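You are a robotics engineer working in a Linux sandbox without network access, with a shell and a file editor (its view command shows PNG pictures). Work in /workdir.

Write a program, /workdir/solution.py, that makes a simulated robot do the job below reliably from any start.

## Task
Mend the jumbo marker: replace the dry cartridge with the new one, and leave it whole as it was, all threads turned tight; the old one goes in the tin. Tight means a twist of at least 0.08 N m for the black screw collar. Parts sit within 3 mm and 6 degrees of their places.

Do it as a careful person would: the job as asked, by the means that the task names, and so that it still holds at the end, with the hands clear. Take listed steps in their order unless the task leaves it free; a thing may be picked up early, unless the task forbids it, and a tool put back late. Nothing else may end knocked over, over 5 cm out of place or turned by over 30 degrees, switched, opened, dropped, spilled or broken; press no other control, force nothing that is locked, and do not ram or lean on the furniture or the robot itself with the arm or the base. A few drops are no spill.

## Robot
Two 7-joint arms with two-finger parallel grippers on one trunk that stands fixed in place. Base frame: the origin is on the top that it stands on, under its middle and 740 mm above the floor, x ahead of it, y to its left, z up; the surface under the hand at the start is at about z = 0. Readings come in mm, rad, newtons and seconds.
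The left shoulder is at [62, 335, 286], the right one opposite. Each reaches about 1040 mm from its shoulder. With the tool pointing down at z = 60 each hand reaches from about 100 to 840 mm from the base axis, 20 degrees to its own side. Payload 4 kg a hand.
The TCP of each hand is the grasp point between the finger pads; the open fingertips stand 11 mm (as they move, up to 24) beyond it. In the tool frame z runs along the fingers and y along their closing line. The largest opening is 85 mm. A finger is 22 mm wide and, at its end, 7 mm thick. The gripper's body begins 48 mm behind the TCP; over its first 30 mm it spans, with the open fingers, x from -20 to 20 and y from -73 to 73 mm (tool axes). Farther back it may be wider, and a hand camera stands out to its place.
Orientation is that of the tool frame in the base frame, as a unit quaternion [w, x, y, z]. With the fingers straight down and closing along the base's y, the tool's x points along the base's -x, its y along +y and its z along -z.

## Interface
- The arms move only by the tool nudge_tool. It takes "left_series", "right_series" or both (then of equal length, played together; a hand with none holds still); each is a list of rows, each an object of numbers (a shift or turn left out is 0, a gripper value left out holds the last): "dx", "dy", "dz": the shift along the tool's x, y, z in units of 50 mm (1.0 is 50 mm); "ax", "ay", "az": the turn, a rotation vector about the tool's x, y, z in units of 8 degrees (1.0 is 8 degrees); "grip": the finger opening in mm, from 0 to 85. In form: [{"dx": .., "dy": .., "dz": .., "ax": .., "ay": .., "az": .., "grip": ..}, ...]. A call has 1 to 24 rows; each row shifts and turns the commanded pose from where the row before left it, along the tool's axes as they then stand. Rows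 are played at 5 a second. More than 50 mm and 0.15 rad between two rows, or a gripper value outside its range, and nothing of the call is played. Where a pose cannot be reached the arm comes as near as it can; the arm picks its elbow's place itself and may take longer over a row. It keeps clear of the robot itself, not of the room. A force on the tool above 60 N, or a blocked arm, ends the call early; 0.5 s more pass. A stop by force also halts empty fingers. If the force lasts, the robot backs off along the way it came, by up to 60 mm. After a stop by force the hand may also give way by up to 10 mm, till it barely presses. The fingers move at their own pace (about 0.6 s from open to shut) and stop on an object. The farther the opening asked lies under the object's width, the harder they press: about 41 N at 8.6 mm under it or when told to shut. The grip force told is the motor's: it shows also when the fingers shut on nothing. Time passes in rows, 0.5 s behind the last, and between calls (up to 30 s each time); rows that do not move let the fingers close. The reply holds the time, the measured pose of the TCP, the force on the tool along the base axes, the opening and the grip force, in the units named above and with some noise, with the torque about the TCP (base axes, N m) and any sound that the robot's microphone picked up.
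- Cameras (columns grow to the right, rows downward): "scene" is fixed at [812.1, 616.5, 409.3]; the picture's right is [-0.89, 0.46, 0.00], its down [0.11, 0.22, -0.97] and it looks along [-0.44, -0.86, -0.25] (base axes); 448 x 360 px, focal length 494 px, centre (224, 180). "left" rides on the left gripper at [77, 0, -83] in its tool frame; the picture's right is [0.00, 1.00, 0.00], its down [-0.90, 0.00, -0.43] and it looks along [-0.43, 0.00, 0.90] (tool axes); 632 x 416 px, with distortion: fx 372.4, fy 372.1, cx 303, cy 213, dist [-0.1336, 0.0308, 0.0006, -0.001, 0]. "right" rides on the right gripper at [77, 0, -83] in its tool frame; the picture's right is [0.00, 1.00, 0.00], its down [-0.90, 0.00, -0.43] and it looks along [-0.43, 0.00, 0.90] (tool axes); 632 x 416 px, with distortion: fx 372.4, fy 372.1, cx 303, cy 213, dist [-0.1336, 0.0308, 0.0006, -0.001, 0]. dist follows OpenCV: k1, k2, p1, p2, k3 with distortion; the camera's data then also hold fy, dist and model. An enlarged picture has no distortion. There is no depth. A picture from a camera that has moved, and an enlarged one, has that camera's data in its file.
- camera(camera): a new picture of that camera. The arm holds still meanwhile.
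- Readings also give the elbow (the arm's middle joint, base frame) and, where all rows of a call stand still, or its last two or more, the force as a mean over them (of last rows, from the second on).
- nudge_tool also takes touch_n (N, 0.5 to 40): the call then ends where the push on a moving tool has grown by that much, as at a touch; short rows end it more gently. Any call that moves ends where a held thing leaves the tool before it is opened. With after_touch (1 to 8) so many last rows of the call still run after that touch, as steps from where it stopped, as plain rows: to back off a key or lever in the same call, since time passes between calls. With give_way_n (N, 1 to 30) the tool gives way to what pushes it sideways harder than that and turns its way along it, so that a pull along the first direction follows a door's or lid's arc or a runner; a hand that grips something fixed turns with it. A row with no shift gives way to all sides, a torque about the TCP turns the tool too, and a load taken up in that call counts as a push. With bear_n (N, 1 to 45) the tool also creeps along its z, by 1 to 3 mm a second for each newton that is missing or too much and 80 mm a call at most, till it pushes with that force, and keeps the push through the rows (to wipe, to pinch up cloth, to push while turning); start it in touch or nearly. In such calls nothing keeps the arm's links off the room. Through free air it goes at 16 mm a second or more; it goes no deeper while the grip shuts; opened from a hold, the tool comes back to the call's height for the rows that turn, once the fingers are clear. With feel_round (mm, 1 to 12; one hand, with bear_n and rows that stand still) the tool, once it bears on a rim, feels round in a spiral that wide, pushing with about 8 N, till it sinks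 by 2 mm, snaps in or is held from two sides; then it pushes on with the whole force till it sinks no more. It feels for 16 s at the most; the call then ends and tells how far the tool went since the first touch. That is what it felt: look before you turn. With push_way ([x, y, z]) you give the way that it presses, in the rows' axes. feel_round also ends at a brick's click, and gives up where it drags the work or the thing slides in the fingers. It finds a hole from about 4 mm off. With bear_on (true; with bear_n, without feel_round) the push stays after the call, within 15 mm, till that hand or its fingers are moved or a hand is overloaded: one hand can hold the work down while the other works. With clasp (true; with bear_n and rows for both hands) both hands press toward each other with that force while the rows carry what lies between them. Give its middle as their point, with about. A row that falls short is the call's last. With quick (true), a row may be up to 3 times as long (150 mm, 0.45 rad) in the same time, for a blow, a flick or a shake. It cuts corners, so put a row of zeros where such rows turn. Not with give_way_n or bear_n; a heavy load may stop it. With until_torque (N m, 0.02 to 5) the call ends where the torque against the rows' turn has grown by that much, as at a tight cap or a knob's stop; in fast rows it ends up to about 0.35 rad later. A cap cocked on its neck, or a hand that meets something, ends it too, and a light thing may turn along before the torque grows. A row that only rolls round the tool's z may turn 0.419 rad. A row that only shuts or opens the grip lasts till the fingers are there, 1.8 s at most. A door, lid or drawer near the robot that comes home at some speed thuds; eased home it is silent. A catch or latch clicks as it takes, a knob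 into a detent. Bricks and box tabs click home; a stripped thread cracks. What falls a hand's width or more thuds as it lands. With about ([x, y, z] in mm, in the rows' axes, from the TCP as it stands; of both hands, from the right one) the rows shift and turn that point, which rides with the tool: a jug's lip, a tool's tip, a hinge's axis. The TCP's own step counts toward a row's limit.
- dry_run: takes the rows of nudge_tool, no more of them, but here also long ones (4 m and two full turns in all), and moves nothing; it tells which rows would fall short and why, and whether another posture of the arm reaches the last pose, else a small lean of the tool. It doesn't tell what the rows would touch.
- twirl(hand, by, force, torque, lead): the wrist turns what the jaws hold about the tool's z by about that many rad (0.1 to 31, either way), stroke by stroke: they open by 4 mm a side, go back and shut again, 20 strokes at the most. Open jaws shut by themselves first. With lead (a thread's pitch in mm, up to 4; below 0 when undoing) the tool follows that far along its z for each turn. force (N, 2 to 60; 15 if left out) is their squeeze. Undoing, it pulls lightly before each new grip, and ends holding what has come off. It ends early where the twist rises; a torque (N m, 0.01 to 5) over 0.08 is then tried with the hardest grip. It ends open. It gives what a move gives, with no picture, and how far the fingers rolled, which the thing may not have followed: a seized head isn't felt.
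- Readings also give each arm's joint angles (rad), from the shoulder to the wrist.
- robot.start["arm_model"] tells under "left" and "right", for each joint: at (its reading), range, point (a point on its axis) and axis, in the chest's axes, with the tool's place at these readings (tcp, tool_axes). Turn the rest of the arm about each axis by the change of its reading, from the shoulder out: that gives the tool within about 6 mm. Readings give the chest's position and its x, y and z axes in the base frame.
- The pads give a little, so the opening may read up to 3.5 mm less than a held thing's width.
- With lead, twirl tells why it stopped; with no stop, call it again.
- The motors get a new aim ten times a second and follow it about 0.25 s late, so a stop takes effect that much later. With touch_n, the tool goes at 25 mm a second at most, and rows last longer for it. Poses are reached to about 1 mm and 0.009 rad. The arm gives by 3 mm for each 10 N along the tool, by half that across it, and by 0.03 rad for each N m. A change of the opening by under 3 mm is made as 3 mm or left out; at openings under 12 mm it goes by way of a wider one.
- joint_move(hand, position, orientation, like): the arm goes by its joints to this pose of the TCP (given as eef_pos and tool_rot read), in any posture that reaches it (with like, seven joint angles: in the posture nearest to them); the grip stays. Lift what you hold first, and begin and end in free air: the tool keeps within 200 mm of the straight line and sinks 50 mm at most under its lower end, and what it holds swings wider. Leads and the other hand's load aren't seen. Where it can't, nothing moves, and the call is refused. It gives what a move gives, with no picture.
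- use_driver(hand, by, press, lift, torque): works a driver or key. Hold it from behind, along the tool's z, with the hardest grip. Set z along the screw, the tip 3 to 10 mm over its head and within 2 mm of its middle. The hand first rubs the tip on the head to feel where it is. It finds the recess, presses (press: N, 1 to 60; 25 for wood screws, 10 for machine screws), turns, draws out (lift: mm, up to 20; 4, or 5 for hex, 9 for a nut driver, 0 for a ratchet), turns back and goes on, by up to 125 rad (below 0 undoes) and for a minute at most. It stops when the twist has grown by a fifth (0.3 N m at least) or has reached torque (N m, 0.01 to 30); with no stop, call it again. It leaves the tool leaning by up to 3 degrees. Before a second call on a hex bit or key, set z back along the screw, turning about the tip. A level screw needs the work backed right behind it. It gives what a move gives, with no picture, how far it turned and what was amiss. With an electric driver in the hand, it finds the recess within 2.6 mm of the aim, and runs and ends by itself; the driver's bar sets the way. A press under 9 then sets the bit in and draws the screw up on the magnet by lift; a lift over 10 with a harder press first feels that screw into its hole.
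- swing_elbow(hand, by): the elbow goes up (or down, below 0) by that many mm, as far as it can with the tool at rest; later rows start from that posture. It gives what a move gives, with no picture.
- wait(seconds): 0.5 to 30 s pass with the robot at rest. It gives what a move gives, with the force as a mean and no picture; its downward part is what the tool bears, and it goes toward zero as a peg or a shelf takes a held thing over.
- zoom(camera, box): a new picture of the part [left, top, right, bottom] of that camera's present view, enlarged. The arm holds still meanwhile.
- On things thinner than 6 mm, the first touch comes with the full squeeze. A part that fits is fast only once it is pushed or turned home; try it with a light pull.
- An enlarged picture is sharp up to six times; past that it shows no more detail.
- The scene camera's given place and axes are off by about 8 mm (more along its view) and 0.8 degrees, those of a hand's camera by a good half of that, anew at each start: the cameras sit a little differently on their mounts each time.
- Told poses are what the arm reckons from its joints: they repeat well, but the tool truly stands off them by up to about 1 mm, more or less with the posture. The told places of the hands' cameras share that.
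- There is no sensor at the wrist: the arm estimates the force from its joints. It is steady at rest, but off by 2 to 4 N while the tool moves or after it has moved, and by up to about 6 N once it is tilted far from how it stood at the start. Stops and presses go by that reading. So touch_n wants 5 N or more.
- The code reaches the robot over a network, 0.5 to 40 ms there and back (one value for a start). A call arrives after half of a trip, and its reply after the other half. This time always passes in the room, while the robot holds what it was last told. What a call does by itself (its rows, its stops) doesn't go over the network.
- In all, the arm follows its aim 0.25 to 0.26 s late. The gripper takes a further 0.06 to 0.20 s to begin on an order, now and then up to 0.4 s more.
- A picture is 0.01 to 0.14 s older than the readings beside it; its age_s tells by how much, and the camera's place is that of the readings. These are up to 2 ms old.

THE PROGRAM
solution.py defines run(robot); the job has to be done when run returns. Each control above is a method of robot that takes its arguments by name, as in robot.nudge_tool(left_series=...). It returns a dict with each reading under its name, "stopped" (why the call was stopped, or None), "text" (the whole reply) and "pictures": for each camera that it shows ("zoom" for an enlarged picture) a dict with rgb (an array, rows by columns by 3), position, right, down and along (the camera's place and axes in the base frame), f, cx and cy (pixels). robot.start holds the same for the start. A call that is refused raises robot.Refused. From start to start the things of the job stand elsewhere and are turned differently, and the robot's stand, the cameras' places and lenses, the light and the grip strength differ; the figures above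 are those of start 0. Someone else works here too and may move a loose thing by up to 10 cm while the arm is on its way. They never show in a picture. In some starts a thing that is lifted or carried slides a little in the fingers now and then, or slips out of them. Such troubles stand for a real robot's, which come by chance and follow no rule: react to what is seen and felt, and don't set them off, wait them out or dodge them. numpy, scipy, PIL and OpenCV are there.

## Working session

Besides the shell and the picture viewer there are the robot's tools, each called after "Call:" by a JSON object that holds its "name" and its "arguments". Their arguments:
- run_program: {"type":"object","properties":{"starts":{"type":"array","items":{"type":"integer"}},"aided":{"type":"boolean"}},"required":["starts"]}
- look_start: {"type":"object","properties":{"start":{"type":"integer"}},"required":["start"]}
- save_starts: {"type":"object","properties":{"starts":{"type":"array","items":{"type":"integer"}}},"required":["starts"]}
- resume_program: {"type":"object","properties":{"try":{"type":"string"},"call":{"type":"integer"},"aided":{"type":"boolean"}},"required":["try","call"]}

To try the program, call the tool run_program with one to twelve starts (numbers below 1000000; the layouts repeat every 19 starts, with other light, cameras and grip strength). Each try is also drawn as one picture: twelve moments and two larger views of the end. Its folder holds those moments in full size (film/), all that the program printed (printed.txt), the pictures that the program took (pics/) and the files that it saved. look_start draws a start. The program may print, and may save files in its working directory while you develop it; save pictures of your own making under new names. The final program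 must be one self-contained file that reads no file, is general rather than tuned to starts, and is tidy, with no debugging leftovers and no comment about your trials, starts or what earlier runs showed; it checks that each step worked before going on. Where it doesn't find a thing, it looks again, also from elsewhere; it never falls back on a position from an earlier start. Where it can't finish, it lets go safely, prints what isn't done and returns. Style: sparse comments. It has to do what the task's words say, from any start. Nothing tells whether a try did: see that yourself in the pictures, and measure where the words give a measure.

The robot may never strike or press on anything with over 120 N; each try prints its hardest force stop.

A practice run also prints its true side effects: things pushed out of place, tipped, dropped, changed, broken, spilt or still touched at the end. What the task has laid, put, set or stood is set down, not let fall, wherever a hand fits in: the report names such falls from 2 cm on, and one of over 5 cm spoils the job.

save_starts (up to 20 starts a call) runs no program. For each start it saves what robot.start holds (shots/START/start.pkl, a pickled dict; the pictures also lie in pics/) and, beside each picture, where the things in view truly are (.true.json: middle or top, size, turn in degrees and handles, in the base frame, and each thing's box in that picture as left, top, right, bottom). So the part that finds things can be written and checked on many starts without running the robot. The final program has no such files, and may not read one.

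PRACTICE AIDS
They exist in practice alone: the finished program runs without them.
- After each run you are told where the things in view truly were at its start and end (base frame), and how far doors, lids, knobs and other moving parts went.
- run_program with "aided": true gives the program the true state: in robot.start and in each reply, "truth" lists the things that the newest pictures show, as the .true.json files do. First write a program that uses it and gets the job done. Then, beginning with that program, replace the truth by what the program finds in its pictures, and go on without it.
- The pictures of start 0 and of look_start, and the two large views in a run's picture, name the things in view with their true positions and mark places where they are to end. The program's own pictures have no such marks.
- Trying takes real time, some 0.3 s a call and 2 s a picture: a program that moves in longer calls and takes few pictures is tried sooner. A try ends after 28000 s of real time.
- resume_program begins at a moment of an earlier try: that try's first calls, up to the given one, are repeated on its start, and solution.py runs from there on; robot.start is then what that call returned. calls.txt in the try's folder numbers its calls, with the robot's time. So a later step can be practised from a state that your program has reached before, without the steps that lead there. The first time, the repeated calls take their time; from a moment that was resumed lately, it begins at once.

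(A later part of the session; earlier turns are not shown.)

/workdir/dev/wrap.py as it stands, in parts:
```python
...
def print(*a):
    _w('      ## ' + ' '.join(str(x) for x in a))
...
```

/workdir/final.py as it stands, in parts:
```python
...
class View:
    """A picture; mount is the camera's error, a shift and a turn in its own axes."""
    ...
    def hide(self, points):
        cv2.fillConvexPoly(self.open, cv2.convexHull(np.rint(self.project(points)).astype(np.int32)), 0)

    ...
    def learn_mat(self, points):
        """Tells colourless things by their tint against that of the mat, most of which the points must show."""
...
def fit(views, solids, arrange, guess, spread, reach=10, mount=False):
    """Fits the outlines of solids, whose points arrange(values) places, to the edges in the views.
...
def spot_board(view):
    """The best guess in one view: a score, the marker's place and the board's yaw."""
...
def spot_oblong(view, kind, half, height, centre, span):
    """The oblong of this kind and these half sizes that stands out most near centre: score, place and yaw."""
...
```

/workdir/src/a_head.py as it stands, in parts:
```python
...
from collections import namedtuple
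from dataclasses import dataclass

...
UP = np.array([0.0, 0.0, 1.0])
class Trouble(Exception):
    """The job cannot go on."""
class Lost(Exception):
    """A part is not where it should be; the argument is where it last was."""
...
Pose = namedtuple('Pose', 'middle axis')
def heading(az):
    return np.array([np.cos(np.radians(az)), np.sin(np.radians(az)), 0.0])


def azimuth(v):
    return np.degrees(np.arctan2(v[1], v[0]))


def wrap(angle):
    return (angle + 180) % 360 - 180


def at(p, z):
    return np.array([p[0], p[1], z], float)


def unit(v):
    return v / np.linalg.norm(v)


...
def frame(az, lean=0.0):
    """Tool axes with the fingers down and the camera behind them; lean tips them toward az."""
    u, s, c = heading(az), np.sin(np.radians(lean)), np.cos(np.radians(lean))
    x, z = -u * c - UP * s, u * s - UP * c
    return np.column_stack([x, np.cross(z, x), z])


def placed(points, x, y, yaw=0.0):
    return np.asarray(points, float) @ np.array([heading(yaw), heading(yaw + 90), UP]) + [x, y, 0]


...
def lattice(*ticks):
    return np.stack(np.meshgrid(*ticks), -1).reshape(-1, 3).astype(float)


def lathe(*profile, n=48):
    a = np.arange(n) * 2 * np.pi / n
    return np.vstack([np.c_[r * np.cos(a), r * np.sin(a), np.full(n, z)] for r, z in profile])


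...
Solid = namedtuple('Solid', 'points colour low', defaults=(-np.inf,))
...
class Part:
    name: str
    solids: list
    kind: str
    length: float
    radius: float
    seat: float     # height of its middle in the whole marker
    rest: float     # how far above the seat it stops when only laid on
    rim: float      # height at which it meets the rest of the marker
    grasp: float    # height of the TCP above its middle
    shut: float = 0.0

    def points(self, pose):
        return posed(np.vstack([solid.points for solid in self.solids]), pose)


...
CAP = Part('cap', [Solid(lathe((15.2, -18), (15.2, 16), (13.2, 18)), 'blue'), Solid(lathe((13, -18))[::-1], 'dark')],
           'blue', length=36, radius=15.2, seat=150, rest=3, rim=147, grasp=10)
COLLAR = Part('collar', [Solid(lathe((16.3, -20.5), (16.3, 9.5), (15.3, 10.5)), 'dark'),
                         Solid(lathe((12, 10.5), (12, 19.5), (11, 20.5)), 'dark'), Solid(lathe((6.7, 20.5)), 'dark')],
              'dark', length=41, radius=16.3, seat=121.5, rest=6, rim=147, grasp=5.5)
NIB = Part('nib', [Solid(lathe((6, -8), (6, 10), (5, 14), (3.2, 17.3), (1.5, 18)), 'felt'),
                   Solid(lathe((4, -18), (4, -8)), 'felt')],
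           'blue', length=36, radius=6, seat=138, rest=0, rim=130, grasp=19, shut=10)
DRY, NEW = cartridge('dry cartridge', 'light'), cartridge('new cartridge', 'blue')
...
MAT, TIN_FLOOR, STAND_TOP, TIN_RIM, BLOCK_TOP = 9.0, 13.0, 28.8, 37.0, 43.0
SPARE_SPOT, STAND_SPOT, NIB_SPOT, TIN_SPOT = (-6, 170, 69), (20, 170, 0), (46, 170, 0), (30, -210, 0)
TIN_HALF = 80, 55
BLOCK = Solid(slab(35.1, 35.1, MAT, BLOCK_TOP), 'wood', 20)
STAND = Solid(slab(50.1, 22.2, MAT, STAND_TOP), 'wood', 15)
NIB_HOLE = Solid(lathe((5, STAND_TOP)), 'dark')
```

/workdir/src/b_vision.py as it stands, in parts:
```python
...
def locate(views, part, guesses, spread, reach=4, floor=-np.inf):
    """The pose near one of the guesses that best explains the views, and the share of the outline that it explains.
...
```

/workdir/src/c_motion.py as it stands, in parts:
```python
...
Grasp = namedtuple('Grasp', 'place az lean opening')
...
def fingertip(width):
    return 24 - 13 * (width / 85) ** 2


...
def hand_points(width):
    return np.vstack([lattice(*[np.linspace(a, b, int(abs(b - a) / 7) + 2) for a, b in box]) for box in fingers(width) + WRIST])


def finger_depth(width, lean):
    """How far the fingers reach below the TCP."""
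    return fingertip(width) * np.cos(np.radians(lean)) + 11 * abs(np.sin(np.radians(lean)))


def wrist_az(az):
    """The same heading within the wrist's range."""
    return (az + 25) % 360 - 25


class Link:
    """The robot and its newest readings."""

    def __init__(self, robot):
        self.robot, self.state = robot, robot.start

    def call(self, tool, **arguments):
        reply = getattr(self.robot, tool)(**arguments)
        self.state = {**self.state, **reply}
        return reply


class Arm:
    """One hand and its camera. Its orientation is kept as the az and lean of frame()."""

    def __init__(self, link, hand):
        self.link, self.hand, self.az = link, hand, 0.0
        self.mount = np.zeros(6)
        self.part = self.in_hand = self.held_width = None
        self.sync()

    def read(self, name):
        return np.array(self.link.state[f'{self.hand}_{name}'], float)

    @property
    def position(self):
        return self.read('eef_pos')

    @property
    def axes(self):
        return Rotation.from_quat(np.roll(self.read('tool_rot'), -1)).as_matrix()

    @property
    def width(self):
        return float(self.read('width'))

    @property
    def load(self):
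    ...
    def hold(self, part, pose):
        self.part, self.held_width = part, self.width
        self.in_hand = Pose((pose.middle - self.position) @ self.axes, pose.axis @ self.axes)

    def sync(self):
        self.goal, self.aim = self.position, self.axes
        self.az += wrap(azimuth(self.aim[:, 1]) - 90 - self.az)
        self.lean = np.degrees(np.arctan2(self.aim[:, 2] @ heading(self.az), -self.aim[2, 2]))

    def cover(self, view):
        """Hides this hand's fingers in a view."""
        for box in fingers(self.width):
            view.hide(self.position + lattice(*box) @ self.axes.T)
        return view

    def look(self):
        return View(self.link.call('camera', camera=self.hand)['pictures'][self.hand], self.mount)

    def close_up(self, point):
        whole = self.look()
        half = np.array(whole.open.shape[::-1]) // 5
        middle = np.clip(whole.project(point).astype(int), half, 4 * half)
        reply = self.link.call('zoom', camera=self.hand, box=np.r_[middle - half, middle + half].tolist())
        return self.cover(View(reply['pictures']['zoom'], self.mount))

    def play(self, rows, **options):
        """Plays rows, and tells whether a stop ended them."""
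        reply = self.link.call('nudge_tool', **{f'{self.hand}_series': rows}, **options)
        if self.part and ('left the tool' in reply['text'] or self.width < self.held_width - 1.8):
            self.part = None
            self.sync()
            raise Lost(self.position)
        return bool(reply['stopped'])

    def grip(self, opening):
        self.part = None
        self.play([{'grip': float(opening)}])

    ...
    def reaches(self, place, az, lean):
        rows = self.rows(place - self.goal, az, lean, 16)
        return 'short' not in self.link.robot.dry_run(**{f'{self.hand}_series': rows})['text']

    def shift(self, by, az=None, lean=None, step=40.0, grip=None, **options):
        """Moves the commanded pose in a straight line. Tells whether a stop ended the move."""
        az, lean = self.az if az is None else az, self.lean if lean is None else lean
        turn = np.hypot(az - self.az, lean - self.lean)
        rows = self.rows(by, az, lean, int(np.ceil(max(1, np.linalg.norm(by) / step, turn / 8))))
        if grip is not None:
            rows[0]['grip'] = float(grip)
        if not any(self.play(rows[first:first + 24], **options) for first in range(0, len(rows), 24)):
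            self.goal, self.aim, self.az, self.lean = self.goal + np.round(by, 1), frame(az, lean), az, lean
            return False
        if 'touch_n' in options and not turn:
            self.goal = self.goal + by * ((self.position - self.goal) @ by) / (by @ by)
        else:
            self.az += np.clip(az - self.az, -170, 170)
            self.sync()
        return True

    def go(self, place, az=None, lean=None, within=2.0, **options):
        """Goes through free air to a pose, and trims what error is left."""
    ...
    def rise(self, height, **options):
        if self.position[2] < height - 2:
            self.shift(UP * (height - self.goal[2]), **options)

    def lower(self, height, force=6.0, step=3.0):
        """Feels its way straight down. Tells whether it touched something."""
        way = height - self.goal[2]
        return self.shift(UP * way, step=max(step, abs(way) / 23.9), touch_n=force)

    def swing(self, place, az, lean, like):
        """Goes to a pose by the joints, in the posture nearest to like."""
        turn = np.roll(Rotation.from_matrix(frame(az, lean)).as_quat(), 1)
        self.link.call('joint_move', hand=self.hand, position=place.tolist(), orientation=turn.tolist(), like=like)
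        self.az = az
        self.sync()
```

```bash
cd /workdir && python3 - <<'E'
p='src/c_motion.py'; s=open(p).read()
a=s.index('def wrist_az'); b=s.index('    def read(self, name)')
s=s[:a]+'''def wrist_az(az):
    """The same heading within the wrist's range."""
    return (az + 25) % 360 - 25


class Link:
    """The robot, its newest readings and what it has heard. Any call may find that a hand has lost its part."""

    def __init__(self, robot):
        self.robot, self.state, self.heard = robot, robot.start, ''
        self.arms = Arm(self, 'left'), Arm(self, 'right')

    def call(self, tool, **arguments):
        reply = getattr(self.robot, tool)(**arguments)
        self.state = {**self.state, **reply}
        self.heard += ''.join(line for line in reply['text'].splitlines() if line.startswith('heard'))
        for arm in self.arms:
            if arm.part and (not arm.grips or f'({arm.hand} hand): the held thing left' in reply['text']):
                arm.part = None
                for each in self.arms:
                    each.sync()
                raise Lost(arm.position)
        return reply


class Arm:
    """One hand and its camera. Its orientation is kept as the az and lean of frame()."""

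    def __init__(self, link, hand):
        self.link, self.hand = link, hand
        self.mount = np.zeros(6)
        self.part = self.in_hand = None
        self.sync(0.0)

'''+s[b:]
s=s.replace('''    @property
    def load(self):''','''    @property
    def grips(self):
        return self.width > 5 and self.read('grasp_force') > 6

    @property
    def load(self):''')
s=s.replace("self.part, self.held_width = part, self.width","self.part = part")
a=s.index('    def sync(self):'); b=s.index('    def cover(')
s=s[:a]+'''    def sync(self, near=None):
        """Takes the measured pose as the commanded one; the last joint tells the whole turns of az."""
        self.goal, self.aim = self.position, self.axes
        roll = np.degrees(self.read('joint angles')[-1])
        near = self.unrolled - roll if near is None else near
        self.az = near + wrap(azimuth(self.aim[:, 1]) - 90 - near)
        self.lean = np.degrees(np.arctan2(self.aim[:, 2] @ heading(self.az), -self.aim[2, 2]))
        self.unrolled = self.az + roll

'''+s[b:]
a=s.index('        reply = self.link.call(\'nudge_tool\''); b=s.index('    def grip(')
s=s[:a]+'''        return bool(self.link.call('nudge_tool', **{f'{self.hand}_series': rows}, **options)['stopped'])

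'''+s[b:]
s=s.replace("            self.az += np.clip(az - self.az, -170, 170)\n","")
s=s.replace("        self.az = az\n        self.sync()\n","        self.sync(az)\n")
open(p,'w').write(s)
E
cat > src/d_job.py <<'E'


# ---------------------------------------------------------------- the work place

Box = namedtuple('Box', 'place yaw half top')

FRONT, TOWARD = 15.0, heading(105)
HOLD_AZ, HOLD_LEAN, HOLD_HEIGHT = 285.0, -80.0, 80.0
HOLD_POSTURE = [-0.2, 0.7, 0.0, 1.8, 1.6, -1.0, 0.0]
REST_POSTURE = [-0.2, 0.2, -0.7, 1.4, 0.1, 1.6, 2.7]
TRAVEL, OUTLOOK, OVERVIEW = 210.0, 270.0, 330.0
PARKING = (70, 80, 0), (125, 140, 0), (40, 245, 0), (120, 230, 0)
TURNING = (-60, 90, 0), (115, 60, 0), (135, 220, 0), (-50, 240, 0)
WAITING = 60, 200, 0
OUTLOOKS = (30, 0, 0), (30, 200, 0), (30, -200, 0), (170, 100, 0), (170, -100, 0), (-80, 100, 0), (-80, -100, 0)
TRIES = 6


def beside(box, points):
    """How far the points lie outside the box, seen from above."""
    out = np.abs(placed(points - at(box.place, 0), 0, 0, -box.yaw)[..., :2]) - box.half
    return np.linalg.norm(np.maximum(out, 0), axis=-1) + np.minimum(out.max(-1), 0)


class Bench:
    """Where things are, and how the hands get about among them."""

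    def __init__(self, robot):
        self.link = Link(robot)
        self.left, self.right = self.link.arms
        self.origin = self.yaw = self.post = self.axis = self.nib_hole = self.tin = None
        self.loose = {}
        self.steady = False

    def on_board(self, spot):
        return placed(spot, *self.origin[:2], self.yaw)

    def surfaces(self):
        fixed = ((30, 0, 0), (155, 320), MAT), (STAND_SPOT, (50, 22), STAND_TOP), ((0, 0, 0), (35, 35), BLOCK_TOP)
        return [Box(self.on_board(spot), self.yaw, half, top) for spot, half, top in fixed] + [self.tin]

    def level(self, place):
        return max([box.top for box in self.surfaces() if beside(box, place) < 0], default=0.0)

    def right_hand(self):
        """The room that the right hand takes up while it holds the barrel."""
        return [Box(self.post - back * TOWARD, FRONT, half, top) for back, half, top in ((25, (52, 45), 105), (220, (48, 160), 215))]

    def obstacles(self, but):
        leaflet = [Box(self.on_board((x, 0, 0)), self.yaw, (half, 330), top) for x, half, top in ((-175, 30, 80), (-280, 75, 270))]
        walls = [Box(placed(side * way * (*TIN_HALF, 0), *self.tin.place[:2], self.tin.yaw), self.tin.yaw, (1 - way[:2]) * TIN_HALF + 3, TIN_RIM)
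                 for side in (-1, 1) for way in np.eye(3)[:2]]
        parts = [Box(pose.middle, azimuth(pose.axis), (max(part.radius, np.hypot(*pose.axis[:2]) * part.length / 2), part.radius),
                     part.points(pose)[:, 2].max()) for part, pose in self.loose.items() if part is not but]
        marker = Box(self.post, 0, (15, 15), 170)
        return self.surfaces() + leaflet + walls + parts + [marker] + (self.right_hand() if self.steady else [])

    def plan(self, arm, part, grasps):
        """The first grasp in reach with room to spare, or else the roomiest; None if none will do."""
        rooms = []
        for grasp in grasps:
            points = hand_points(grasp.opening)
            if arm.part:
                points = np.vstack([points, part.points(arm.in_hand)])
            points = grasp.place + points @ frame(grasp.az, grasp.lean).T
            support = self.level(points[points[:, 2].argmin()] if arm.part else self.loose[part].middle if part else grasp.place)
            rooms.append(min([8] + [np.maximum(beside(box, points), points[:, 2] - box.top).min()
                                    for box in self.obstacles(part) if box.top > support + 3]))
        for k in np.argsort(-np.array(rooms), kind='stable'):
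            if rooms[k] > 1 and arm.reaches(*grasps[k][:3]):
                return grasps[k]

    def travel(self, arm, place, az=None, lean=None, height=TRAVEL, **options):
        """Goes to above a place, high enough for a held part to pass over everything."""
        height = max(height, 245) if arm.part in (DRY, NEW) else height
        arm.rise(height)
        arm.go(at(place, height), az, lean, **options)

    # ------------------------------------------------------------ finding things

    def find_board(self):
        views = [View(picture) for picture in self.link.state['pictures'].values()]
        for place in (450, 100, 400), (350, 250, 400), (550, 0, 400), None:
            score, self.origin, self.yaw = max(map(spot_board, views), key=lambda guess: guess[0])
            if score > 0.25:
                return
            if place is None:
                raise Trouble('the marker is not to be seen')
            self.left.go(np.array(place, float), 0, 0)
            views = [self.left.look()]

    def survey(self):
        """Measures the board, what stands on it, and the errors of both hand cameras."""
        left, right = self.left, self.right
        self.find_board()
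        self.travel(right, self.on_board(TIN_SPOT), 0, 0, OVERVIEW)
        self.find_tin(self.on_board(TIN_SPOT))
        solids = [Solid(CAP.solids[0].points + UP * CAP.seat, 'blue', 134), Solid(NEW.solids[0].points + SPARE_SPOT, 'blue', 45),
                  BLOCK, Solid(STAND.points + STAND_SPOT, *STAND[1:]), Solid(NIB_HOLE.points + NIB_SPOT, 'dark')]

        def arrange(v):
            cap, spare, stand = (at(v[k:], 0) for k in (9, 11, 13))
            return [placed(solid.points + play, *v[6:9]) for solid, play in zip(solids, (cap, spare, 0, stand, stand))]

        def proven(hits, shown):
            return (hits[:3] / np.maximum(shown[:3], 20)).min() > 0.4

        for attempt in range(3):
            self.travel(left, self.on_board((30 * attempt, 70, 0)), 30 * attempt, 0, OVERVIEW)
            views = [left.look()]
            score, origin, yaw = spot_board(views[0])
            if score < 0.2:
                continue
            spread = np.r_[4, 4, 4, 0.5, 0.5, 0.5, 30, 30, 10, [0.3] * 6]
            values, *_ = fit(views, solids, arrange, np.r_[np.zeros(6), origin[:2], yaw, np.zeros(6)], spread, 20, mount=True)
            for spot, turn in ((0, 60, 250), 60), ((0, 110, 230), 120), ((0, 130, 215), 180), ((0, 20, 215), 180), ((0, 0, 215), 0):
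                self.origin, self.yaw = at(values[6:], 0), values[8]
                left.go(self.on_board(spot), FRONT + turn)
                views.append(left.look())
                values, *found = fit(views, solids, arrange, values, spread * 2, 14, mount=True)
            print('survey', values, found[0] / found[1])  # dev
            if proven(*found):
                break
        else:
            raise Trouble('the marker could not be measured')
        left.mount[:], self.origin, self.yaw = values[:6], at(values[6:], 0), values[8]
        self.post = self.axis = self.on_board(at(values[9:], 0))
        self.loose[NEW] = Pose(self.on_board(at(values[11:], 0) + SPARE_SPOT), UP)
        self.nib_hole = self.on_board(at(values[13:], 0) + NIB_SPOT)
        views, scene = [], arrange(values)[:4]
        for _ in self.approach():
            views.append(right.look())
            right.mount[:], *found = fit(views, solids[:4], lambda v: scene, right.mount, spread[:6] * 2, 20 if len(views) == 1 else 9, mount=True)
        print('right', right.mount, found[0] / found[1])  # dev
        if not proven(*found):
            raise Trouble('the two hand cameras disagree')
        self.clasp()

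    def screened(self, arm, but=None):
        """A new view in which the fingers, the marker and the other parts are hidden."""
        view = arm.cover(arm.look())
        view.hide(self.origin + lathe((18, BLOCK_TOP), (18, 170)))
        for part, pose in {**self.loose, **({arm.part: arm.load} if arm.part else {})}.items():
            if part is not but:
                view.hide(part.points(pose))
        view.learn_mat(self.on_board(lattice(range(-110, 171, 10), range(-300, 301, 10), MAT)))
        return view

    def find_tin(self, near):
        right = self.right
        for spot in None, (0, 0, 0), (80, 0, 0), (0, -80, 0), (-80, 60, 0):
            if spot:
                self.travel(right, self.on_board(np.add(TIN_SPOT, spot)), height=OVERVIEW)
            score, place, yaw = spot_oblong(self.screened(right), 'grey', TIN_HALF, TIN_RIM - 1, near, 160)
            print('tin', score, place, yaw)  # dev
            if score > 0.38:
                self.tin = Box(place, yaw, TIN_HALF, TIN_FLOOR)
                return
        raise Trouble('the tin is not to be seen')

    def search(self, arm, part, near):
        """Looks for a part that got away, with the other hand out of the way."""
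        self.withdraw_right()
        if arm is self.right:
            self.travel(self.left, (380, 400), height=OVERVIEW)
        for spot, az in [(near, 0), (near, 180)] + [(self.on_board(spot), az) for az in (0, 180) for spot in OUTLOOKS]:
            arm.rise(TRAVEL)
            if not arm.reaches(at(spot, OUTLOOK), az, 0):
                continue
            self.travel(arm, spot, az, 0, OUTLOOK, grip=85)
            view = self.screened(arm, part)
            for _ in range(2):
                score, place, yaw = spot_oblong(view, part.kind, (part.length / 2, part.radius), MAT + part.radius, spot, 220)
                print('spotted', part.name, score, place, yaw)  # dev
                if score < 0.3:
                    break
                pose = self.examine(arm, part, view.place, place, yaw)
                if pose:
                    self.loose[part] = pose
                    return
                view.hide(place + lathe((part.length / 2 + 8, 0)))
        raise Trouble(f'the {part.name} is lost')

    def examine(self, arm, part, eye, place, yaw):
        """The pose of what was spotted from eye, if it is the part."""
        def on_ray(height):
            for level in BLOCK_TOP, STAND_TOP, TIN_FLOOR, MAT, 0:
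                middle = eye + (place - eye) * (eye[2] - level - height) / (eye[2] - place[2])
                if self.level(middle) >= level:
                    return middle

        def close_ups(point, headings):
            for az in map(wrist_az, headings):
                stand = self.plan(arm, None, [Grasp(at(point, TRAVEL) - back * heading(az), az, 0, 85) for back in (110, 60, 0)])
                if stand:
                    self.travel(arm, *stand[:3])
                    yield arm.close_up(point)

        lying, standing = on_ray(part.radius), on_ray(part.length / 2)
        views = list(close_ups(lying, (0, 90)))
        guesses = [Pose(lying, heading(yaw + turn)) for turn in range(0, 360, 45)] + [Pose(standing, UP), Pose(standing, -UP)]
        pose, match = locate(views, part, guesses, (10, 10, 4, 4, 4, 20), 14) if views else (None, 0)
        print('examined', pose, match)  # dev
        if match < 0.4:
            return None
        views += close_ups(pose.middle, azimuth(pose.axis) + np.array([0, 180]))
        senses = [Pose(pose.middle, side * pose.axis) for side in (1, -1)]
        votes = [sum(locate([view], part, [sense], (2, 2, 1, 1, 1, 3))[1] for view in views) for sense in senses]
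        pose, match = locate(views, part, [senses[np.argmax(votes)]], (3, 3, 3, 3, 3, 5))
        print('votes', np.array(votes), pose, match)  # dev
        return pose if max(votes) > 0.45 * len(views) else None

    def sight(self, part):
        """The pose of a part on the marker."""
        left, right = self.left, self.right
        self.hold_barrel()
        guesses = [Pose(at(self.axis, part.seat + lift), UP) for lift in range(0, part.rest + 10, 5)]
        for az in FRONT, FRONT + 60:
            self.travel(left, self.axis, az, 0, grip=50)
            views = [left.cover(left.look()), left.cover(right.cover(right.look()))]
            pose, match = locate(views, part, guesses, (1, 1, 3, 0.3, 0.3, 0.3), floor=0 if part in (CAP, COLLAR) else part.rim + 1)
            print('sight', part.name, pose.middle - at(self.post, part.seat), match)  # dev
            if match > 0.36:
                if pose.middle[2] < part.seat + 3:
                    self.axis = at(pose.middle, 0)
                return pose
        raise Lost(self.axis)

    def inspect(self, from_side=False):
        """Measures how the part sits in the left hand; the right camera sees it only just above the marker."""
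        left, right = self.left, self.right
        views = [left.look()] + ([left.cover(right.cover(right.look()))] if from_side else [])
        middle, axis = left.load
        guesses = [Pose(middle - slide * axis, axis) for slide in (0, 5, -5, 10, 15)]
        pose, match = locate(views, left.part, guesses, (1, 1, 4, 1.5, 1.5, 1.5))
        print('inspect', left.part.name, pose.middle - middle, np.degrees(pose.axis[:2]), match)  # dev
        if match > 0.42:
            left.hold(left.part, pose)

    # ------------------------------------------------------------ the right hand on the barrel

    def approach(self):
        """Brings the right hand up to the barrel, pausing at each stage."""
        right = self.right
        self.travel(self.left, self.on_board(WAITING), height=OUTLOOK)
        right.rise(300)
        right.swing(at(self.post, 300) - 150 * TOWARD, HOLD_AZ, HOLD_LEAN, HOLD_POSTURE)
        yield
        for back, height in (130, 130), (60, 92):
            right.go(at(self.post, height) - back * TOWARD, HOLD_AZ, HOLD_LEAN, grip=50)
            yield

    def clasp(self):
        right = self.right
        right.go(at(self.post, HOLD_HEIGHT) - 8 * frame(HOLD_AZ, HOLD_LEAN)[:, 2], step=15, within=0.4)
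        right.grip(0)
        self.steady = True
        if abs(right.width - 29) > 4:
            raise Trouble('the barrel is not between the right fingers')

    def hold_barrel(self):
        if not self.steady:
            list(self.approach())
            self.clasp()

    def release_barrel(self):
        if self.steady:
            self.steady = False
            self.right.grip(50)
            self.right.shift(12 * UP - 70 * TOWARD, step=25)

    def withdraw_right(self):
        self.release_barrel()
        self.left.rise(TRAVEL)
        self.right.rise(300)
        self.right.swing(np.array([380.0, -400.0, OVERVIEW]), 0, 0, REST_POSTURE)
E
cat > src/e_job.py <<'E'


# ---------------------------------------------------------------- the job

def headings_near(az):
    return sorted(range(-15, 330, 30), key=lambda other: abs(other - az))


def opening_for(part):
    return 2 * part.radius + 16


class Job(Bench):
    """Its steps tell whether they are done, and can be taken up again from wherever they ended."""

    def persist(self, step, part):
        for _ in range(TRIES):
            try:
                if step(part):
                    return
            except Lost as lost:
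                print('lost', part.name, lost.args[0])  # dev
                self.recover(part, lost.args[0])
        raise Trouble(f'the {part.name} would not go where it should')

    def recover(self, part, near):
        known = self.loose.pop(part, None)
        if not known and np.hypot(*(near - self.post)[:2]) < 40:
            with suppress(Lost):
                self.sight(part)
                return
        self.search(self.right if part is DRY else self.left, part, near)

    # ------------------------------------------------------------ picking up

    def take(self, arm, part, pose, grasp):
        self.travel(arm, *grasp[:3], grip=grasp.opening)
        arm.go(at(grasp.place, min(part.points(pose)[:, 2].max() + 32, TRAVEL)), within=1)
        if arm.lower(grasp.place[2], 8, step=5) and arm.position[2] > grasp.place[2] + 3:
            raise Lost(pose.middle)
        arm.go(grasp.place, within=0.8)
        arm.grip(part.shut)
        if not arm.grips:
            arm.grip(grasp.opening)
            raise Lost(pose.middle)
        closing = arm.axes[:, 1]
        across = pose.axis @ closing
        axis = unit(pose.axis - across * closing) if abs(across) < 0.7 else np.sign(across) * closing
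        arm.hold(part, Pose(pose.middle - (pose.middle - arm.position) @ closing * closing, axis))
        self.loose.pop(part, None)

    def grasps(self, arm, part, pose, slanted=False):
        """Ways to take a loose part; slanted, such that a lying one can be stood up by a quarter turn of the wrist."""
        openings = opening_for(part), 2 * part.radius + 7
        if abs(pose.axis[2]) > 0.7:
            return [Grasp(pose.middle + UP * part.grasp, az, 0, opening) for opening in openings for az in headings_near(arm.az)]
        az = azimuth(pose.axis)
        if slanted:
            ways = [(min(part.grasp, part.length / 2 - 3.5), az, -45, opening) for opening in openings]
        else:
            spare = part.length / 2 - 12
            ways = [(along, az + turn, lean, opening) for along, lean in ((0, 0), (spare, 0), (-spare, 0), (0, -30), (0, 30))
                    for opening in openings for turn in (0, 180)]
            ways += [(0, az + turn, lean, part.length + 10) for lean in (0, -30) for turn in (90, 270) if part.length < 70]
        grasps = []
        for along, az, lean, opening in ways:
            place = pose.middle + along * pose.axis
            floor = max(self.level(pose.middle), place[2] - part.radius - 2)
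            grasps.append(Grasp(at(place, floor + 1.5 + finger_depth(2 * part.radius, lean)), wrist_az(az), lean, opening))
        return grasps

    def refind(self, arm, part):
        """Checks that a loose part is still where it was."""
        last = self.loose[part]
        self.travel(arm, last.middle, lean=0, grip=85)
        floor = self.level(last.middle) + 1 if last.axis[2] > 0.7 else -np.inf
        pose, match = locate([arm.cover(arm.look())], part, [last], (6, 6, 0.3, 0.5, 0.5, 10), 9, floor)
        print('refind', part.name, pose.middle - last.middle, match)  # dev
        if match < 0.4:
            raise Lost(last.middle)
        self.loose[part] = pose
        return pose

    def pick(self, arm, part, upright=False):
        """Picks up a loose part, if need be so that it can be held upright. Tells whether there was room for that."""
        pose = self.refind(arm, part)
        if upright and pose.axis[2] < -0.7:
            return False
        grasp = self.plan(arm, part, self.grasps(arm, part, pose, upright))
        if not grasp and self.steady:
            self.withdraw_right()
            return self.pick(arm, part, upright)
        if not grasp:
            return False
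        self.take(arm, part, pose, grasp)
        arm.shift(UP * 25, step=6)
        return True

    def draw(self, part):
        """Takes a part off the marker with the left hand. Tells whether it came."""
        left = self.left
        for _ in range(3):
            pose = self.sight(part)
            if part is COLLAR:
                return self.unscrew(pose)
            shortfall = max(0, DRY.rim + 25 - pose.middle[2] - part.grasp)
            self.take(left, part, pose, Grasp(pose.middle + UP * (part.grasp + shortfall), FRONT, 0, opening_for(part)))
            if shortfall < 5 and not left.shift(UP * (part.rim + 15 + part.length / 2 - pose.middle[2]), step=3.5):
                return True
            # A cartridge that sits low is first pulled up by its end, and then taken afresh.
            if shortfall >= 5:
                left.shift(UP * 35, step=4)
            left.grip(opening_for(part))
        return False

    def unscrew(self, pose):
        left = self.left
        place = pose.middle + UP * COLLAR.grasp
        self.travel(left, place, -15)
        for stroke in range(8):
            left.go(place, -15, step=20, within=0.5 if stroke == 0 else 2)
            left.grip(0)
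            if not left.grips:
                break
            left.shift(UP * 1.7, 285)
            place = at(place, min(place[2] + 1.7, COLLAR.seat + COLLAR.grasp + 7))
            if stroke >= 3:
                left.hold(COLLAR, Pose(left.position - UP * COLLAR.grasp, UP))
                if not left.shift(UP * 20, step=3, touch_n=8):
                    left.shift(UP * 35, step=10)
                    return True
            left.grip(45)
        left.grip(50)
        return False

    # ------------------------------------------------------------ putting down

    def resting(self, arm, spot, az, lean):
        """The grasp in which the held part, or else the fingers, rest on the spot."""
        axes = frame(az, lean)
        depth = max(-(arm.part.points(arm.in_hand) @ axes[2]).min(), finger_depth(arm.width, lean))
        return Grasp(at(spot - axes @ arm.in_hand.middle, self.level(spot) + depth), az, lean, arm.width + 14)

    def lay(self, arm, grasp):
        """Lets go of the held part once it rests as planned. Tells whether it did."""
        part = arm.part
        self.travel(arm, *grasp[:3])
        arm.go(grasp.place + UP * 32)
        if not arm.lower(grasp.place[2] - 12) or arm.position[2] > grasp.place[2] + 11:
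            arm.rise(TRAVEL)
            return False
        self.loose[part] = arm.load
        arm.grip(grasp.opening)
        arm.shift(UP * 25, step=8)
        return True

    def lay_aside(self, arm):
        """Lays the held part on a free spot, its top to the left if it can; one that is upside down is tipped over."""
        axis = arm.in_hand.axis
        lean = -60 if (frame(0) @ axis)[2] < -0.7 else 0 if abs(axis[1]) > 0.7 or axis[2] < -0.9 else np.clip(self.upright_lean(arm) - 90, -60, 30)
        own = azimuth(frame(0, lean) @ axis)
        grasp = self.plan(arm, arm.part, [self.resting(arm, self.on_board(spot), wrist_az(self.yaw + way - own), lean)
                                          for way in (90, 0, 180, 270) for spot in TURNING])
        return bool(grasp) and self.lay(arm, grasp)

    @staticmethod
    def upright_lean(arm):
        """The lean at which the held part stands upright."""
        lean = np.degrees(np.arctan2(-arm.in_hand.axis[0], -arm.in_hand.axis[2]))
        return next((near for near in (0, arm.lean) if abs(lean - near) < 2), lean)

    def insert(self, goal, rim, az):
        """Lowers the held part upright past rim, and lets go when its middle is at goal. Tells whether it got there."""
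        left, part = self.left, self.left.part

        def aim(height, offset):
            lean, foot = self.upright_lean(left), left.in_hand.middle - left.in_hand.axis * part.length / 2
            return at(goal + offset, height) - frame(az, lean) @ foot, az, lean

        self.travel(left, *aim(0, 0))
        self.inspect()
        for offset in [0] + [heading(way) for way in (0, 180, 90, 270)]:
            place, _, lean = aim(rim + 5, offset)
            left.go(at(place, min(place[2] + 12, left.goal[2]) if left.goal[2] > place[2] else place[2]), az, lean, within=1)
            left.lower(place[2], step=4)
            if np.hypot(*(goal - self.post)[:2]) < 20 or part is NIB:
                self.inspect(from_side=self.steady and np.hypot(*(goal - self.post)[:2]) < 20)
                left.go(*aim(rim + 5, offset), within=0.4)
            left.lower(aim(goal[2] - part.length / 2 - 8, offset)[0][2], step=2)
            if left.load.middle[2] > goal[2] + 3.5:
                self.inspect()
            if left.load.middle[2] < goal[2] + 3.5:
                left.grip(opening_for(part))
                left.shift(UP * 25, step=8)
                return True
            left.shift(UP * max(2, place[2] + 5 - left.goal[2]), step=5)
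        return False

    def park(self, part):
        """Stands the held part on the mat, or the nib in its hole."""
        left = self.left
        spots = [self.nib_hole] if part is NIB else [self.on_board(spot) for spot in PARKING]
        for spot in spots:
            grasp = self.plan(left, part, [self.resting(left, spot, az, self.upright_lean(left)) for az in headings_near(left.az)])
            level = self.level(spot)
            goal = at(spot, level + part.length / 2 - (10 if part is NIB else 0))
            if grasp and self.insert(goal, level, grasp.az):
                self.loose[part] = Pose(goal, UP)
                return True
        return self.lay_aside(left)

    # ------------------------------------------------------------ seating

    def press(self, part):
        """Presses a part home with the shut fingertips. Tells whether it is home."""
        left = self.left
        home = part.seat + part.length / 2 + fingertip(0)
        for force in (8, 12) if part is NIB else (30, 40, 40):
            pose = self.sight(part)
            lift = pose.middle[2] - part.seat
            if lift < 1.5 and (part is not CAP or 'snap' in self.link.heard):
                return True
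            left.grip(0)
            left.go(at(pose.middle, home + lift + 8), within=0.8)
            left.lower(home - 18, force, step=1.5)
            left.shift(UP * 15, step=5)
        return self.sight(part).middle[2] < part.seat + 1.5

    def screw(self):
        """Turns the collar down and tight. Tells whether it is."""
        left = self.left
        pose = self.sight(COLLAR)
        strokes = int(np.clip((pose.middle[2] - COLLAR.seat - 0.8) / 1.6, 0, 3))
        self.travel(left, pose.middle, 285)
        left.go(pose.middle + UP * COLLAR.grasp, step=20, within=0.5)
        for stroke in range(strokes):
            left.shift(UP * 0, 285)
            left.grip(0)
            stopped = left.shift(-UP * (2.4 if stroke == 0 else 1.6), -5, until_torque=0.5)
            left.grip(45)
            if stopped:
                break
        left.shift(UP * 0, 200)
        tight = False
        for _ in range(6):
            reply = self.link.call('twirl', hand='left', by=8.0, force=15, torque=0.2, lead=2)
            left.sync()
            tight = reply['fingers rolled'] < 0.2 and 'torque asked' in reply['text']
            if tight:
                break
        left.grip(50)
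        return self.sight(COLLAR).middle[2] < COLLAR.seat + 1.2 and tight

    # ------------------------------------------------------------ the steps

    def remove(self, part):
        left = self.left
        if part in self.loose:
            # It was dropped, and may stay where it is unless the right hand needs the room.
            if min(beside(box, self.loose[part].middle) for box in self.right_hand()) > 30 or part is NIB:
                return True
            return self.pick(left, part) and self.lay_aside(left)
        return bool(left.part or self.draw(part)) and self.park(part)

    def hand_over(self):
        left, right = self.left, self.right
        self.travel(left, self.axis, FRONT)
        self.inspect()
        self.release_barrel()
        place = at(left.load.middle, left.position[2] - DRY.grasp)
        right.go(place - 70 * TOWARD, lean=-90)
        self.inspect()
        right.go(place - 6 * TOWARD, step=15, within=1)
        right.grip(0)
        if not right.grips:
            raise Trouble('the right hand missed the dry cartridge')
        pose = left.load
        left.grip(45)
        right.hold(DRY, pose)
        left.shift(UP * 60)

    def discard(self, part):
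        right = self.right
        if part in self.loose:
            if not self.pick(right, part):
                raise Trouble(f'the {part.name} lies where it cannot be taken')
        elif not right.part:
            if not self.draw(part):
                return False
            self.hand_over()
        right.rise(200)
        right.go(at(self.tin.place, 220), lean=0)
        for height in 130, 130, 130:
            before = self.tin.place
            self.find_tin(before)
            if right.position[2] < 135 and np.linalg.norm(self.tin.place - before) < 10:
                break
            right.go(at(self.tin.place, max(height, right.goal[2] if np.linalg.norm(self.tin.place - before) > 40 else 0)))
        ways = sorted((wrist_az(self.tin.yaw + turn + askew) for turn in (0, 180) for askew in (0, -20, 20)), key=lambda az: abs(az - right.az))
        lean = np.clip(wrap(2 * (self.upright_lean(right) - 90)) / 2, -45, 45)
        grasp = self.plan(right, part, [self.resting(right, self.tin.place, az, lean) for az in ways])
        if not grasp or not self.lay(right, grasp):
            return False
        right.rise(TRAVEL, grip=85)
        self.find_tin(self.tin.place)
        pose = self.loose[part]
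        if beside(self.tin, part.points(pose)).max() > 0:
            raise Lost(pose.middle)
        return True

    def install(self, part):
        left = self.left
        if part in self.loose and not self.pick(left, part, upright=True):
            if not (self.pick(left, part) and self.lay_aside(left)):
                raise Trouble(f'the {part.name} lies where it cannot be taken')
            self.loose[part] = self.examine(left, part, self.loose[part].middle + UP * 300, self.loose[part].middle, azimuth(self.loose[part].axis)) or self.loose[part]
            return False
        self.hold_barrel()
        self.link.heard = ''
        if left.part and not self.insert(at(self.axis, part.seat + part.rest), part.rim, FRONT):
            self.lay_aside(left)
            return False
        if self.screw() if part is COLLAR else self.press(part):
            return True
        self.draw(part)
        return False

    def let_go(self):
        """Sets down what is held and takes both hands away."""
        for arm in self.link.arms:
            with suppress(Trouble, Lost, self.link.robot.Refused):
                if arm.part and not self.lay_aside(arm):
                    for _ in range(4):
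                        if arm.lower(arm.goal[2] - 70):
                            break
            if arm is self.left or not self.steady:
                arm.grip(min(85, arm.width + 16))
                arm.rise(OUTLOOK)
        self.release_barrel()
        self.right.shift(20 * UP - 30 * TOWARD)


def run(robot):
    job = Job(robot)
    steps = [(f'take off the {part.name}', job.remove, part) for part in (CAP, COLLAR, NIB)]
    steps += [('lay the dry cartridge in the tin', job.discard, DRY)]
    steps += [(f'fit the {part.name}', job.install, part) for part in (NEW, NIB, COLLAR, CAP)]
    try:
        job.survey()
        while steps:
            job.persist(*steps[0][1:])
            steps.pop(0)
    except (Trouble, robot.Refused) as trouble:
        print(f'Stopped: {trouble}. Not done: {", ".join(step[0] for step in steps)}.')
    job.let_go()
E
sed -i 's/^from dataclasses import dataclass/from contextlib import suppress\nfrom dataclasses import dataclass/; s/    rest: float     # how/    rest: int       # how/; s/rest=30/rest=36/' src/a_head.py
cat > mk.sh <<'E'
#!/bin/bash
cd /workdir; cat src/*.py | grep -v '# dev$' > final.py; cat src/*.py dev/wrap.py "$@" > solution.py; python3 -m py_compile solution.py final.py && wc -l final.py
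E
./mk.sh; python3 -m pyflakes final.py 2>&1 | head
```

```text
1117 final.py
python3.13: No module named pyflakes
```

Call:
{"name": "run_program", "arguments": {"starts": [2,17,22], "aided": true}}

```text
start 2: the program ran to its end; ended at 672 s after 622 calls; force stops 0; side effects: none; picture: runs/023_start2/film.png
truly, at the start (base frame, mm): cartridge middle [474.0, 170.0, 69.0], turned 90.0 degrees; black screw collar middle [480.0, 0.0, 122.0], turned 90.0 degrees; jumbo marker cap middle [480.0, 0.0, 150.0], turned 90.0 degrees; tin top [510.0, -210.0, 13.0], turned 90.0 degrees; jumbo marker barrel middle [480.0, 0.0, 63.0], turned 90.0 degrees; tin middle [510.0, -210.0, 23.0], turned 90.0 degrees; refill work board middle [510.0, 0.0, 22.0], turned 90.0 degrees; jumbo marker leaflet middle [231.0, -30.0, 133.0], turned 88.0 degrees
truly, at the end (base frame, mm): cartridge middle [421.0, 88.0, 65.0], turned -44.0 degrees; felt nib middle [525.0, 169.0, 37.0], turned 90.0 degrees; black screw collar middle [606.0, 139.0, 30.0], turned -150.0 degrees; jumbo marker cap middle [551.0, 80.0, 27.0], turned 90.0 degrees; dry cartridge middle [509.0, -212.0, 23.0], turned 18.0 degrees; tin top [510.0, -210.0, 13.0], turned 90.0 degrees; jumbo marker barrel middle [479.0, -1.0, 63.0], turned 90.0 degrees; tin middle [510.0, -210.0, 23.0], turned 90.0 degrees; refill work board middle [510.0, 0.0, 22.0], turned 90.0 degrees; jumbo marker leaflet middle [231.0, -30.0, 133.0], turned 88.0 degrees

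start 17: the program ran to its end; ended at 656 s after 579 calls; force stops 0; side effects: none; picture: runs/023_start17/film.png
truly, at the start (base frame, mm): cartridge middle [491.0, 174.0, 69.0], turned 45.0 degrees; black screw collar middle [375.0, 49.0, 122.0], turned 45.0 degrees; jumbo marker cap middle [375.0, 49.0, 150.0], turned 45.0 degrees; tin top [247.0, -120.0, 13.0], turned 45.0 degrees; jumbo marker leaflet middle [273.0, 299.0, 133.0], turned 43.0 degrees; jumbo marker barrel middle [375.0, 49.0, 63.0], turned 45.0 degrees; tin middle [247.0, -120.0, 23.0], turned 45.0 degrees; refill work board middle [396.0, 28.0, 22.0], turned 45.0 degrees
truly, at the end (base frame, mm): cartridge middle [395.0, 153.0, 65.0], turned -87.0 degrees; felt nib middle [528.0, 136.0, 37.0], turned 16.0 degrees; black screw collar middle [563.0, 58.0, 30.0], turned 165.0 degrees; jumbo marker cap middle [480.0, 56.0, 27.0], turned -134.0 degrees; dry cartridge middle [247.0, -118.0, 23.0], turned -26.0 degrees; jumbo marker barrel middle [375.0, 49.0, 63.0], turned 46.0 degrees; refill work board middle [396.0, 28.0, 22.0], turned 45.0 degrees; tin middle [247.0, -120.0, 23.0], turned 45.0 degrees; jumbo marker leaflet middle [273.0, 299.0, 133.0], turned 43.0 degrees

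start 22: the program ran to its end; ended at 668 s after 632 calls; force stops 0; side effects: none; picture: runs/023_start22/film.png
truly, at the start (base frame, mm): cartridge middle [424.0, 170.0, 69.0], turned 90.0 degrees; black screw collar middle [430.0, 0.0, 122.0], turned 90.0 degrees; jumbo marker cap middle [430.0, 0.0, 150.0], turned 90.0 degrees; tin top [460.0, -210.0, 13.0], turned 90.0 degrees; jumbo marker barrel middle [430.0, 0.0, 63.0], turned 90.0 degrees; jumbo marker leaflet middle [178.0, -26.0, 133.0], turned 93.0 degrees; refill work board middle [460.0, 0.0, 22.0], turned 90.0 degrees; tin middle [460.0, -210.0, 23.0], turned 90.0 degrees
truly, at the end (base frame, mm): cartridge middle [368.0, 87.0, 65.0], turned -37.0 degrees; felt nib middle [476.0, 169.0, 37.0], turned 90.0 degrees; black screw collar middle [556.0, 139.0, 30.0], turned -150.0 degrees; jumbo marker cap middle [501.0, 79.0, 27.0], turned 90.0 degrees; dry cartridge middle [465.0, -211.0, 23.0], turned -158.0 degrees; tin top [460.0, -210.0, 13.0], turned 90.0 degrees; jumbo marker barrel middle [431.0, 0.0, 63.0], turned 90.0 degrees; tin middle [460.0, -210.0, 23.0], turned 90.0 degrees; refill work board middle [460.0, 0.0, 22.0], turned 90.0 degrees; jumbo marker leaflet middle [178.0, -26.0, 133.0], turned 93.0 degrees
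```

```bash
cd /workdir && cat > dev/brief.sh <<'E'
#!/bin/bash
# notes of a run with the call before each
awk '/^ +## /{ if (last!="") print "      ["n"]"; last=""; print; next } /^[0-9]+ /{n=$1; last=$0}' $1/log.txt | sed 's/array//g; s/Pose(middle=//; s/  */ /g' | awk '/^ \[[0-9]+\]$/{printf "%s",$0; next}{print}' | cut -c1-${2:-150}
E
chmod +x dev/brief.sh; dev/brief.sh runs/023_start2 | head -48
```

```text
 [2] ## tin 0.85856634 [ 508.65 -217.42 36. ] 92
 [15] ## survey [ -2.83 -6.83 6.89 -0. -0.39 0.3 479.18 -0.39 -0.14 -0.02 -0.04 0.06 0.14 0.07 0.24] [0.93 0.99 0.67 0.84 0.86]
 [23] ## right [ 2.27 0.56 3.1 -0.35 0.39 0.12] [1. 0.95 0.71 0.71]
 [29] ## sight cap [-1.28 -0.58 -0.12] 0.9233716475095786
 [39] ## inspect cap [ 0.02 -0.4 1.36] [ 0.13 -0.87] 0.7551020408163265
 [48] ## sight collar [-1.09 -0.31 -0.42] 0.5015290519877675
 [78] ## inspect collar [-0.45 -0.73 1.01] [ 0.29 -0.11] 0.6835443037974683
 [88] ## sight nib [-1.42 -0.01 -0.03] 0.9745762711864406
 [98] ## inspect nib [0.27 0.43 0.49] [-1.06 -0.24] 0.9452054794520548
 [102] ## inspect nib [ 0.62 0.07 -0.34] [-1.45 -0.91] 0.7323943661971831
 [112] ## sight dry cartridge [-0.93 -0.3 -0.35] 0.7769784172661871
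 [123] ## sight dry cartridge [-1.3 -0.18 31.04] 0.8851674641148325
 [133] ## inspect dry cartridge [-0.37 0.13 1.31] [-0.31 -0.29] 0.64
 [137] ## inspect dry cartridge [-0.2 -0.06 0.22] [-0.47 -0.32] 0.66
 [143] ## tin 0.657596 [ 509.65 -211.42 36. ] 92
 [145] ## tin 0.60238415 [ 508.15 -210.42 36. ] 88
 [154] ## tin 0.84332323 [ 509.15 -211.92 36. ] 92
 [156] ## refind new cartridge [-0.18 -0.25 0.03] 0.8860759493670886
 [175] ## inspect new cartridge [-1.55 -0.07 1.68] [-0.92 -0.2 ] 0.8088235294117647
 [179] ## inspect new cartridge [ 0.81 0.22 -0.83] [-0.44 0. ] 0.8148148148148148
 [184] ## inspect new cartridge [-0.94 -0.53 1.37] [-1.04 -0.15] 0.8316831683168316
 [189] ## inspect new cartridge [ 0.99 0.15 -1.64] [-0.43 0.04] 0.8060200668896321
 [195] ## inspect new cartridge [-0.87 0.01 1.43] [-1.33 -0.21] 0.8407960199004975
 [200] ## inspect new cartridge [ 0.78 0.42 -1.19] [-0.45 0.05] 0.8073089700996677
 [206] ## inspect new cartridge [-1.06 -0.54 1.11] [-1.03 -0.06] 0.8415841584158416
 [211] ## inspect new cartridge [ 1.17 0.31 -1.57] [-0.43 0.1 ] 0.8172757475083057
 [217] ## inspect new cartridge [-1.31 -0.29 1.52] [-0.86 0.02] 0.8267326732673267
 [222] ## inspect new cartridge [ 1.28 0.07 -1.41] [-0.53 0.1 ] 0.8221476510067114
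 [225] ## inspect new cartridge [-1.25 -0.36 1.6 ] [-1.08 -0.05] 0.7970297029702971
 [237] ## refind new cartridge [-0.21 -1.66 0.04] 0.8958333333333334
 [248] ## inspect new cartridge [-1.77 -0.42 0.35] [-1.17 0.25] 0.7171717171717171
 [252] ## inspect new cartridge [ 1.9 0.03 -1.63] [-0.21 0.34] 0.7993197278911565
 [255] ## inspect new cartridge [-1.37 0.03 1.44] [-0.96 0.29] 0.7272727272727273
 [260] ## inspect new cartridge [ 1.4 0.09 -1.8 ] [-0.21 0.37] 0.7830508474576271
 [263] ## inspect new cartridge [-1.53 -0.29 2.09] [-1.21 0.11] 0.7222222222222222
 [268] ## inspect new cartridge [ 1.6 0.51 -1.73] [-0.19 0.26] 0.7986577181208053
 [274] ## inspect new cartridge [-1.64 -0.77 1.36] [-0.92 0.15] 0.7258883248730964
 [279] ## inspect new cartridge [ 1.49 0.89 -1.35] [-0.17 0.19] 0.7993197278911565
 [285] ## inspect new cartridge [-1.52 -0.41 1.59] [-0.77 0.12] 0.7208121827411168
 [290] ## inspect new cartridge [ 1.47 0.32 -1.63] [-0.15 0.16] 0.7808219178082192
 [296] ## inspect new cartridge [-1.54 -0.48 1.54] [-1. 0.06] 0.7258883248730964
 [308] ## refind new cartridge [ 0.02 -1.48 0.03] 0.90625
 [320] ## inspect new cartridge [-1.37 -0.8 0.77] [-1.32 0.15] 0.7575757575757576
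 [325] ## inspect new cartridge [ 1.76 0.43 -2.25] [-0.39 0.25] 0.8316498316498316
 [331] ## inspect new cartridge [-1.75 -0.54 1.57] [-1.01 0.15] 0.751269035532995
 [336] ## inspect new cartridge [ 1.46 0.63 -1.5 ] [-0.26 0.15] 0.8231292517006803
 [341] ## inspect new cartridge [-1.38 -0.36 1.87] [-1.38 0.03] 0.7614213197969543
 [347] ## inspect new cartridge [ 1.43 0.52 -1.63] [-0.38 0.13] 0.8316498316498316
```

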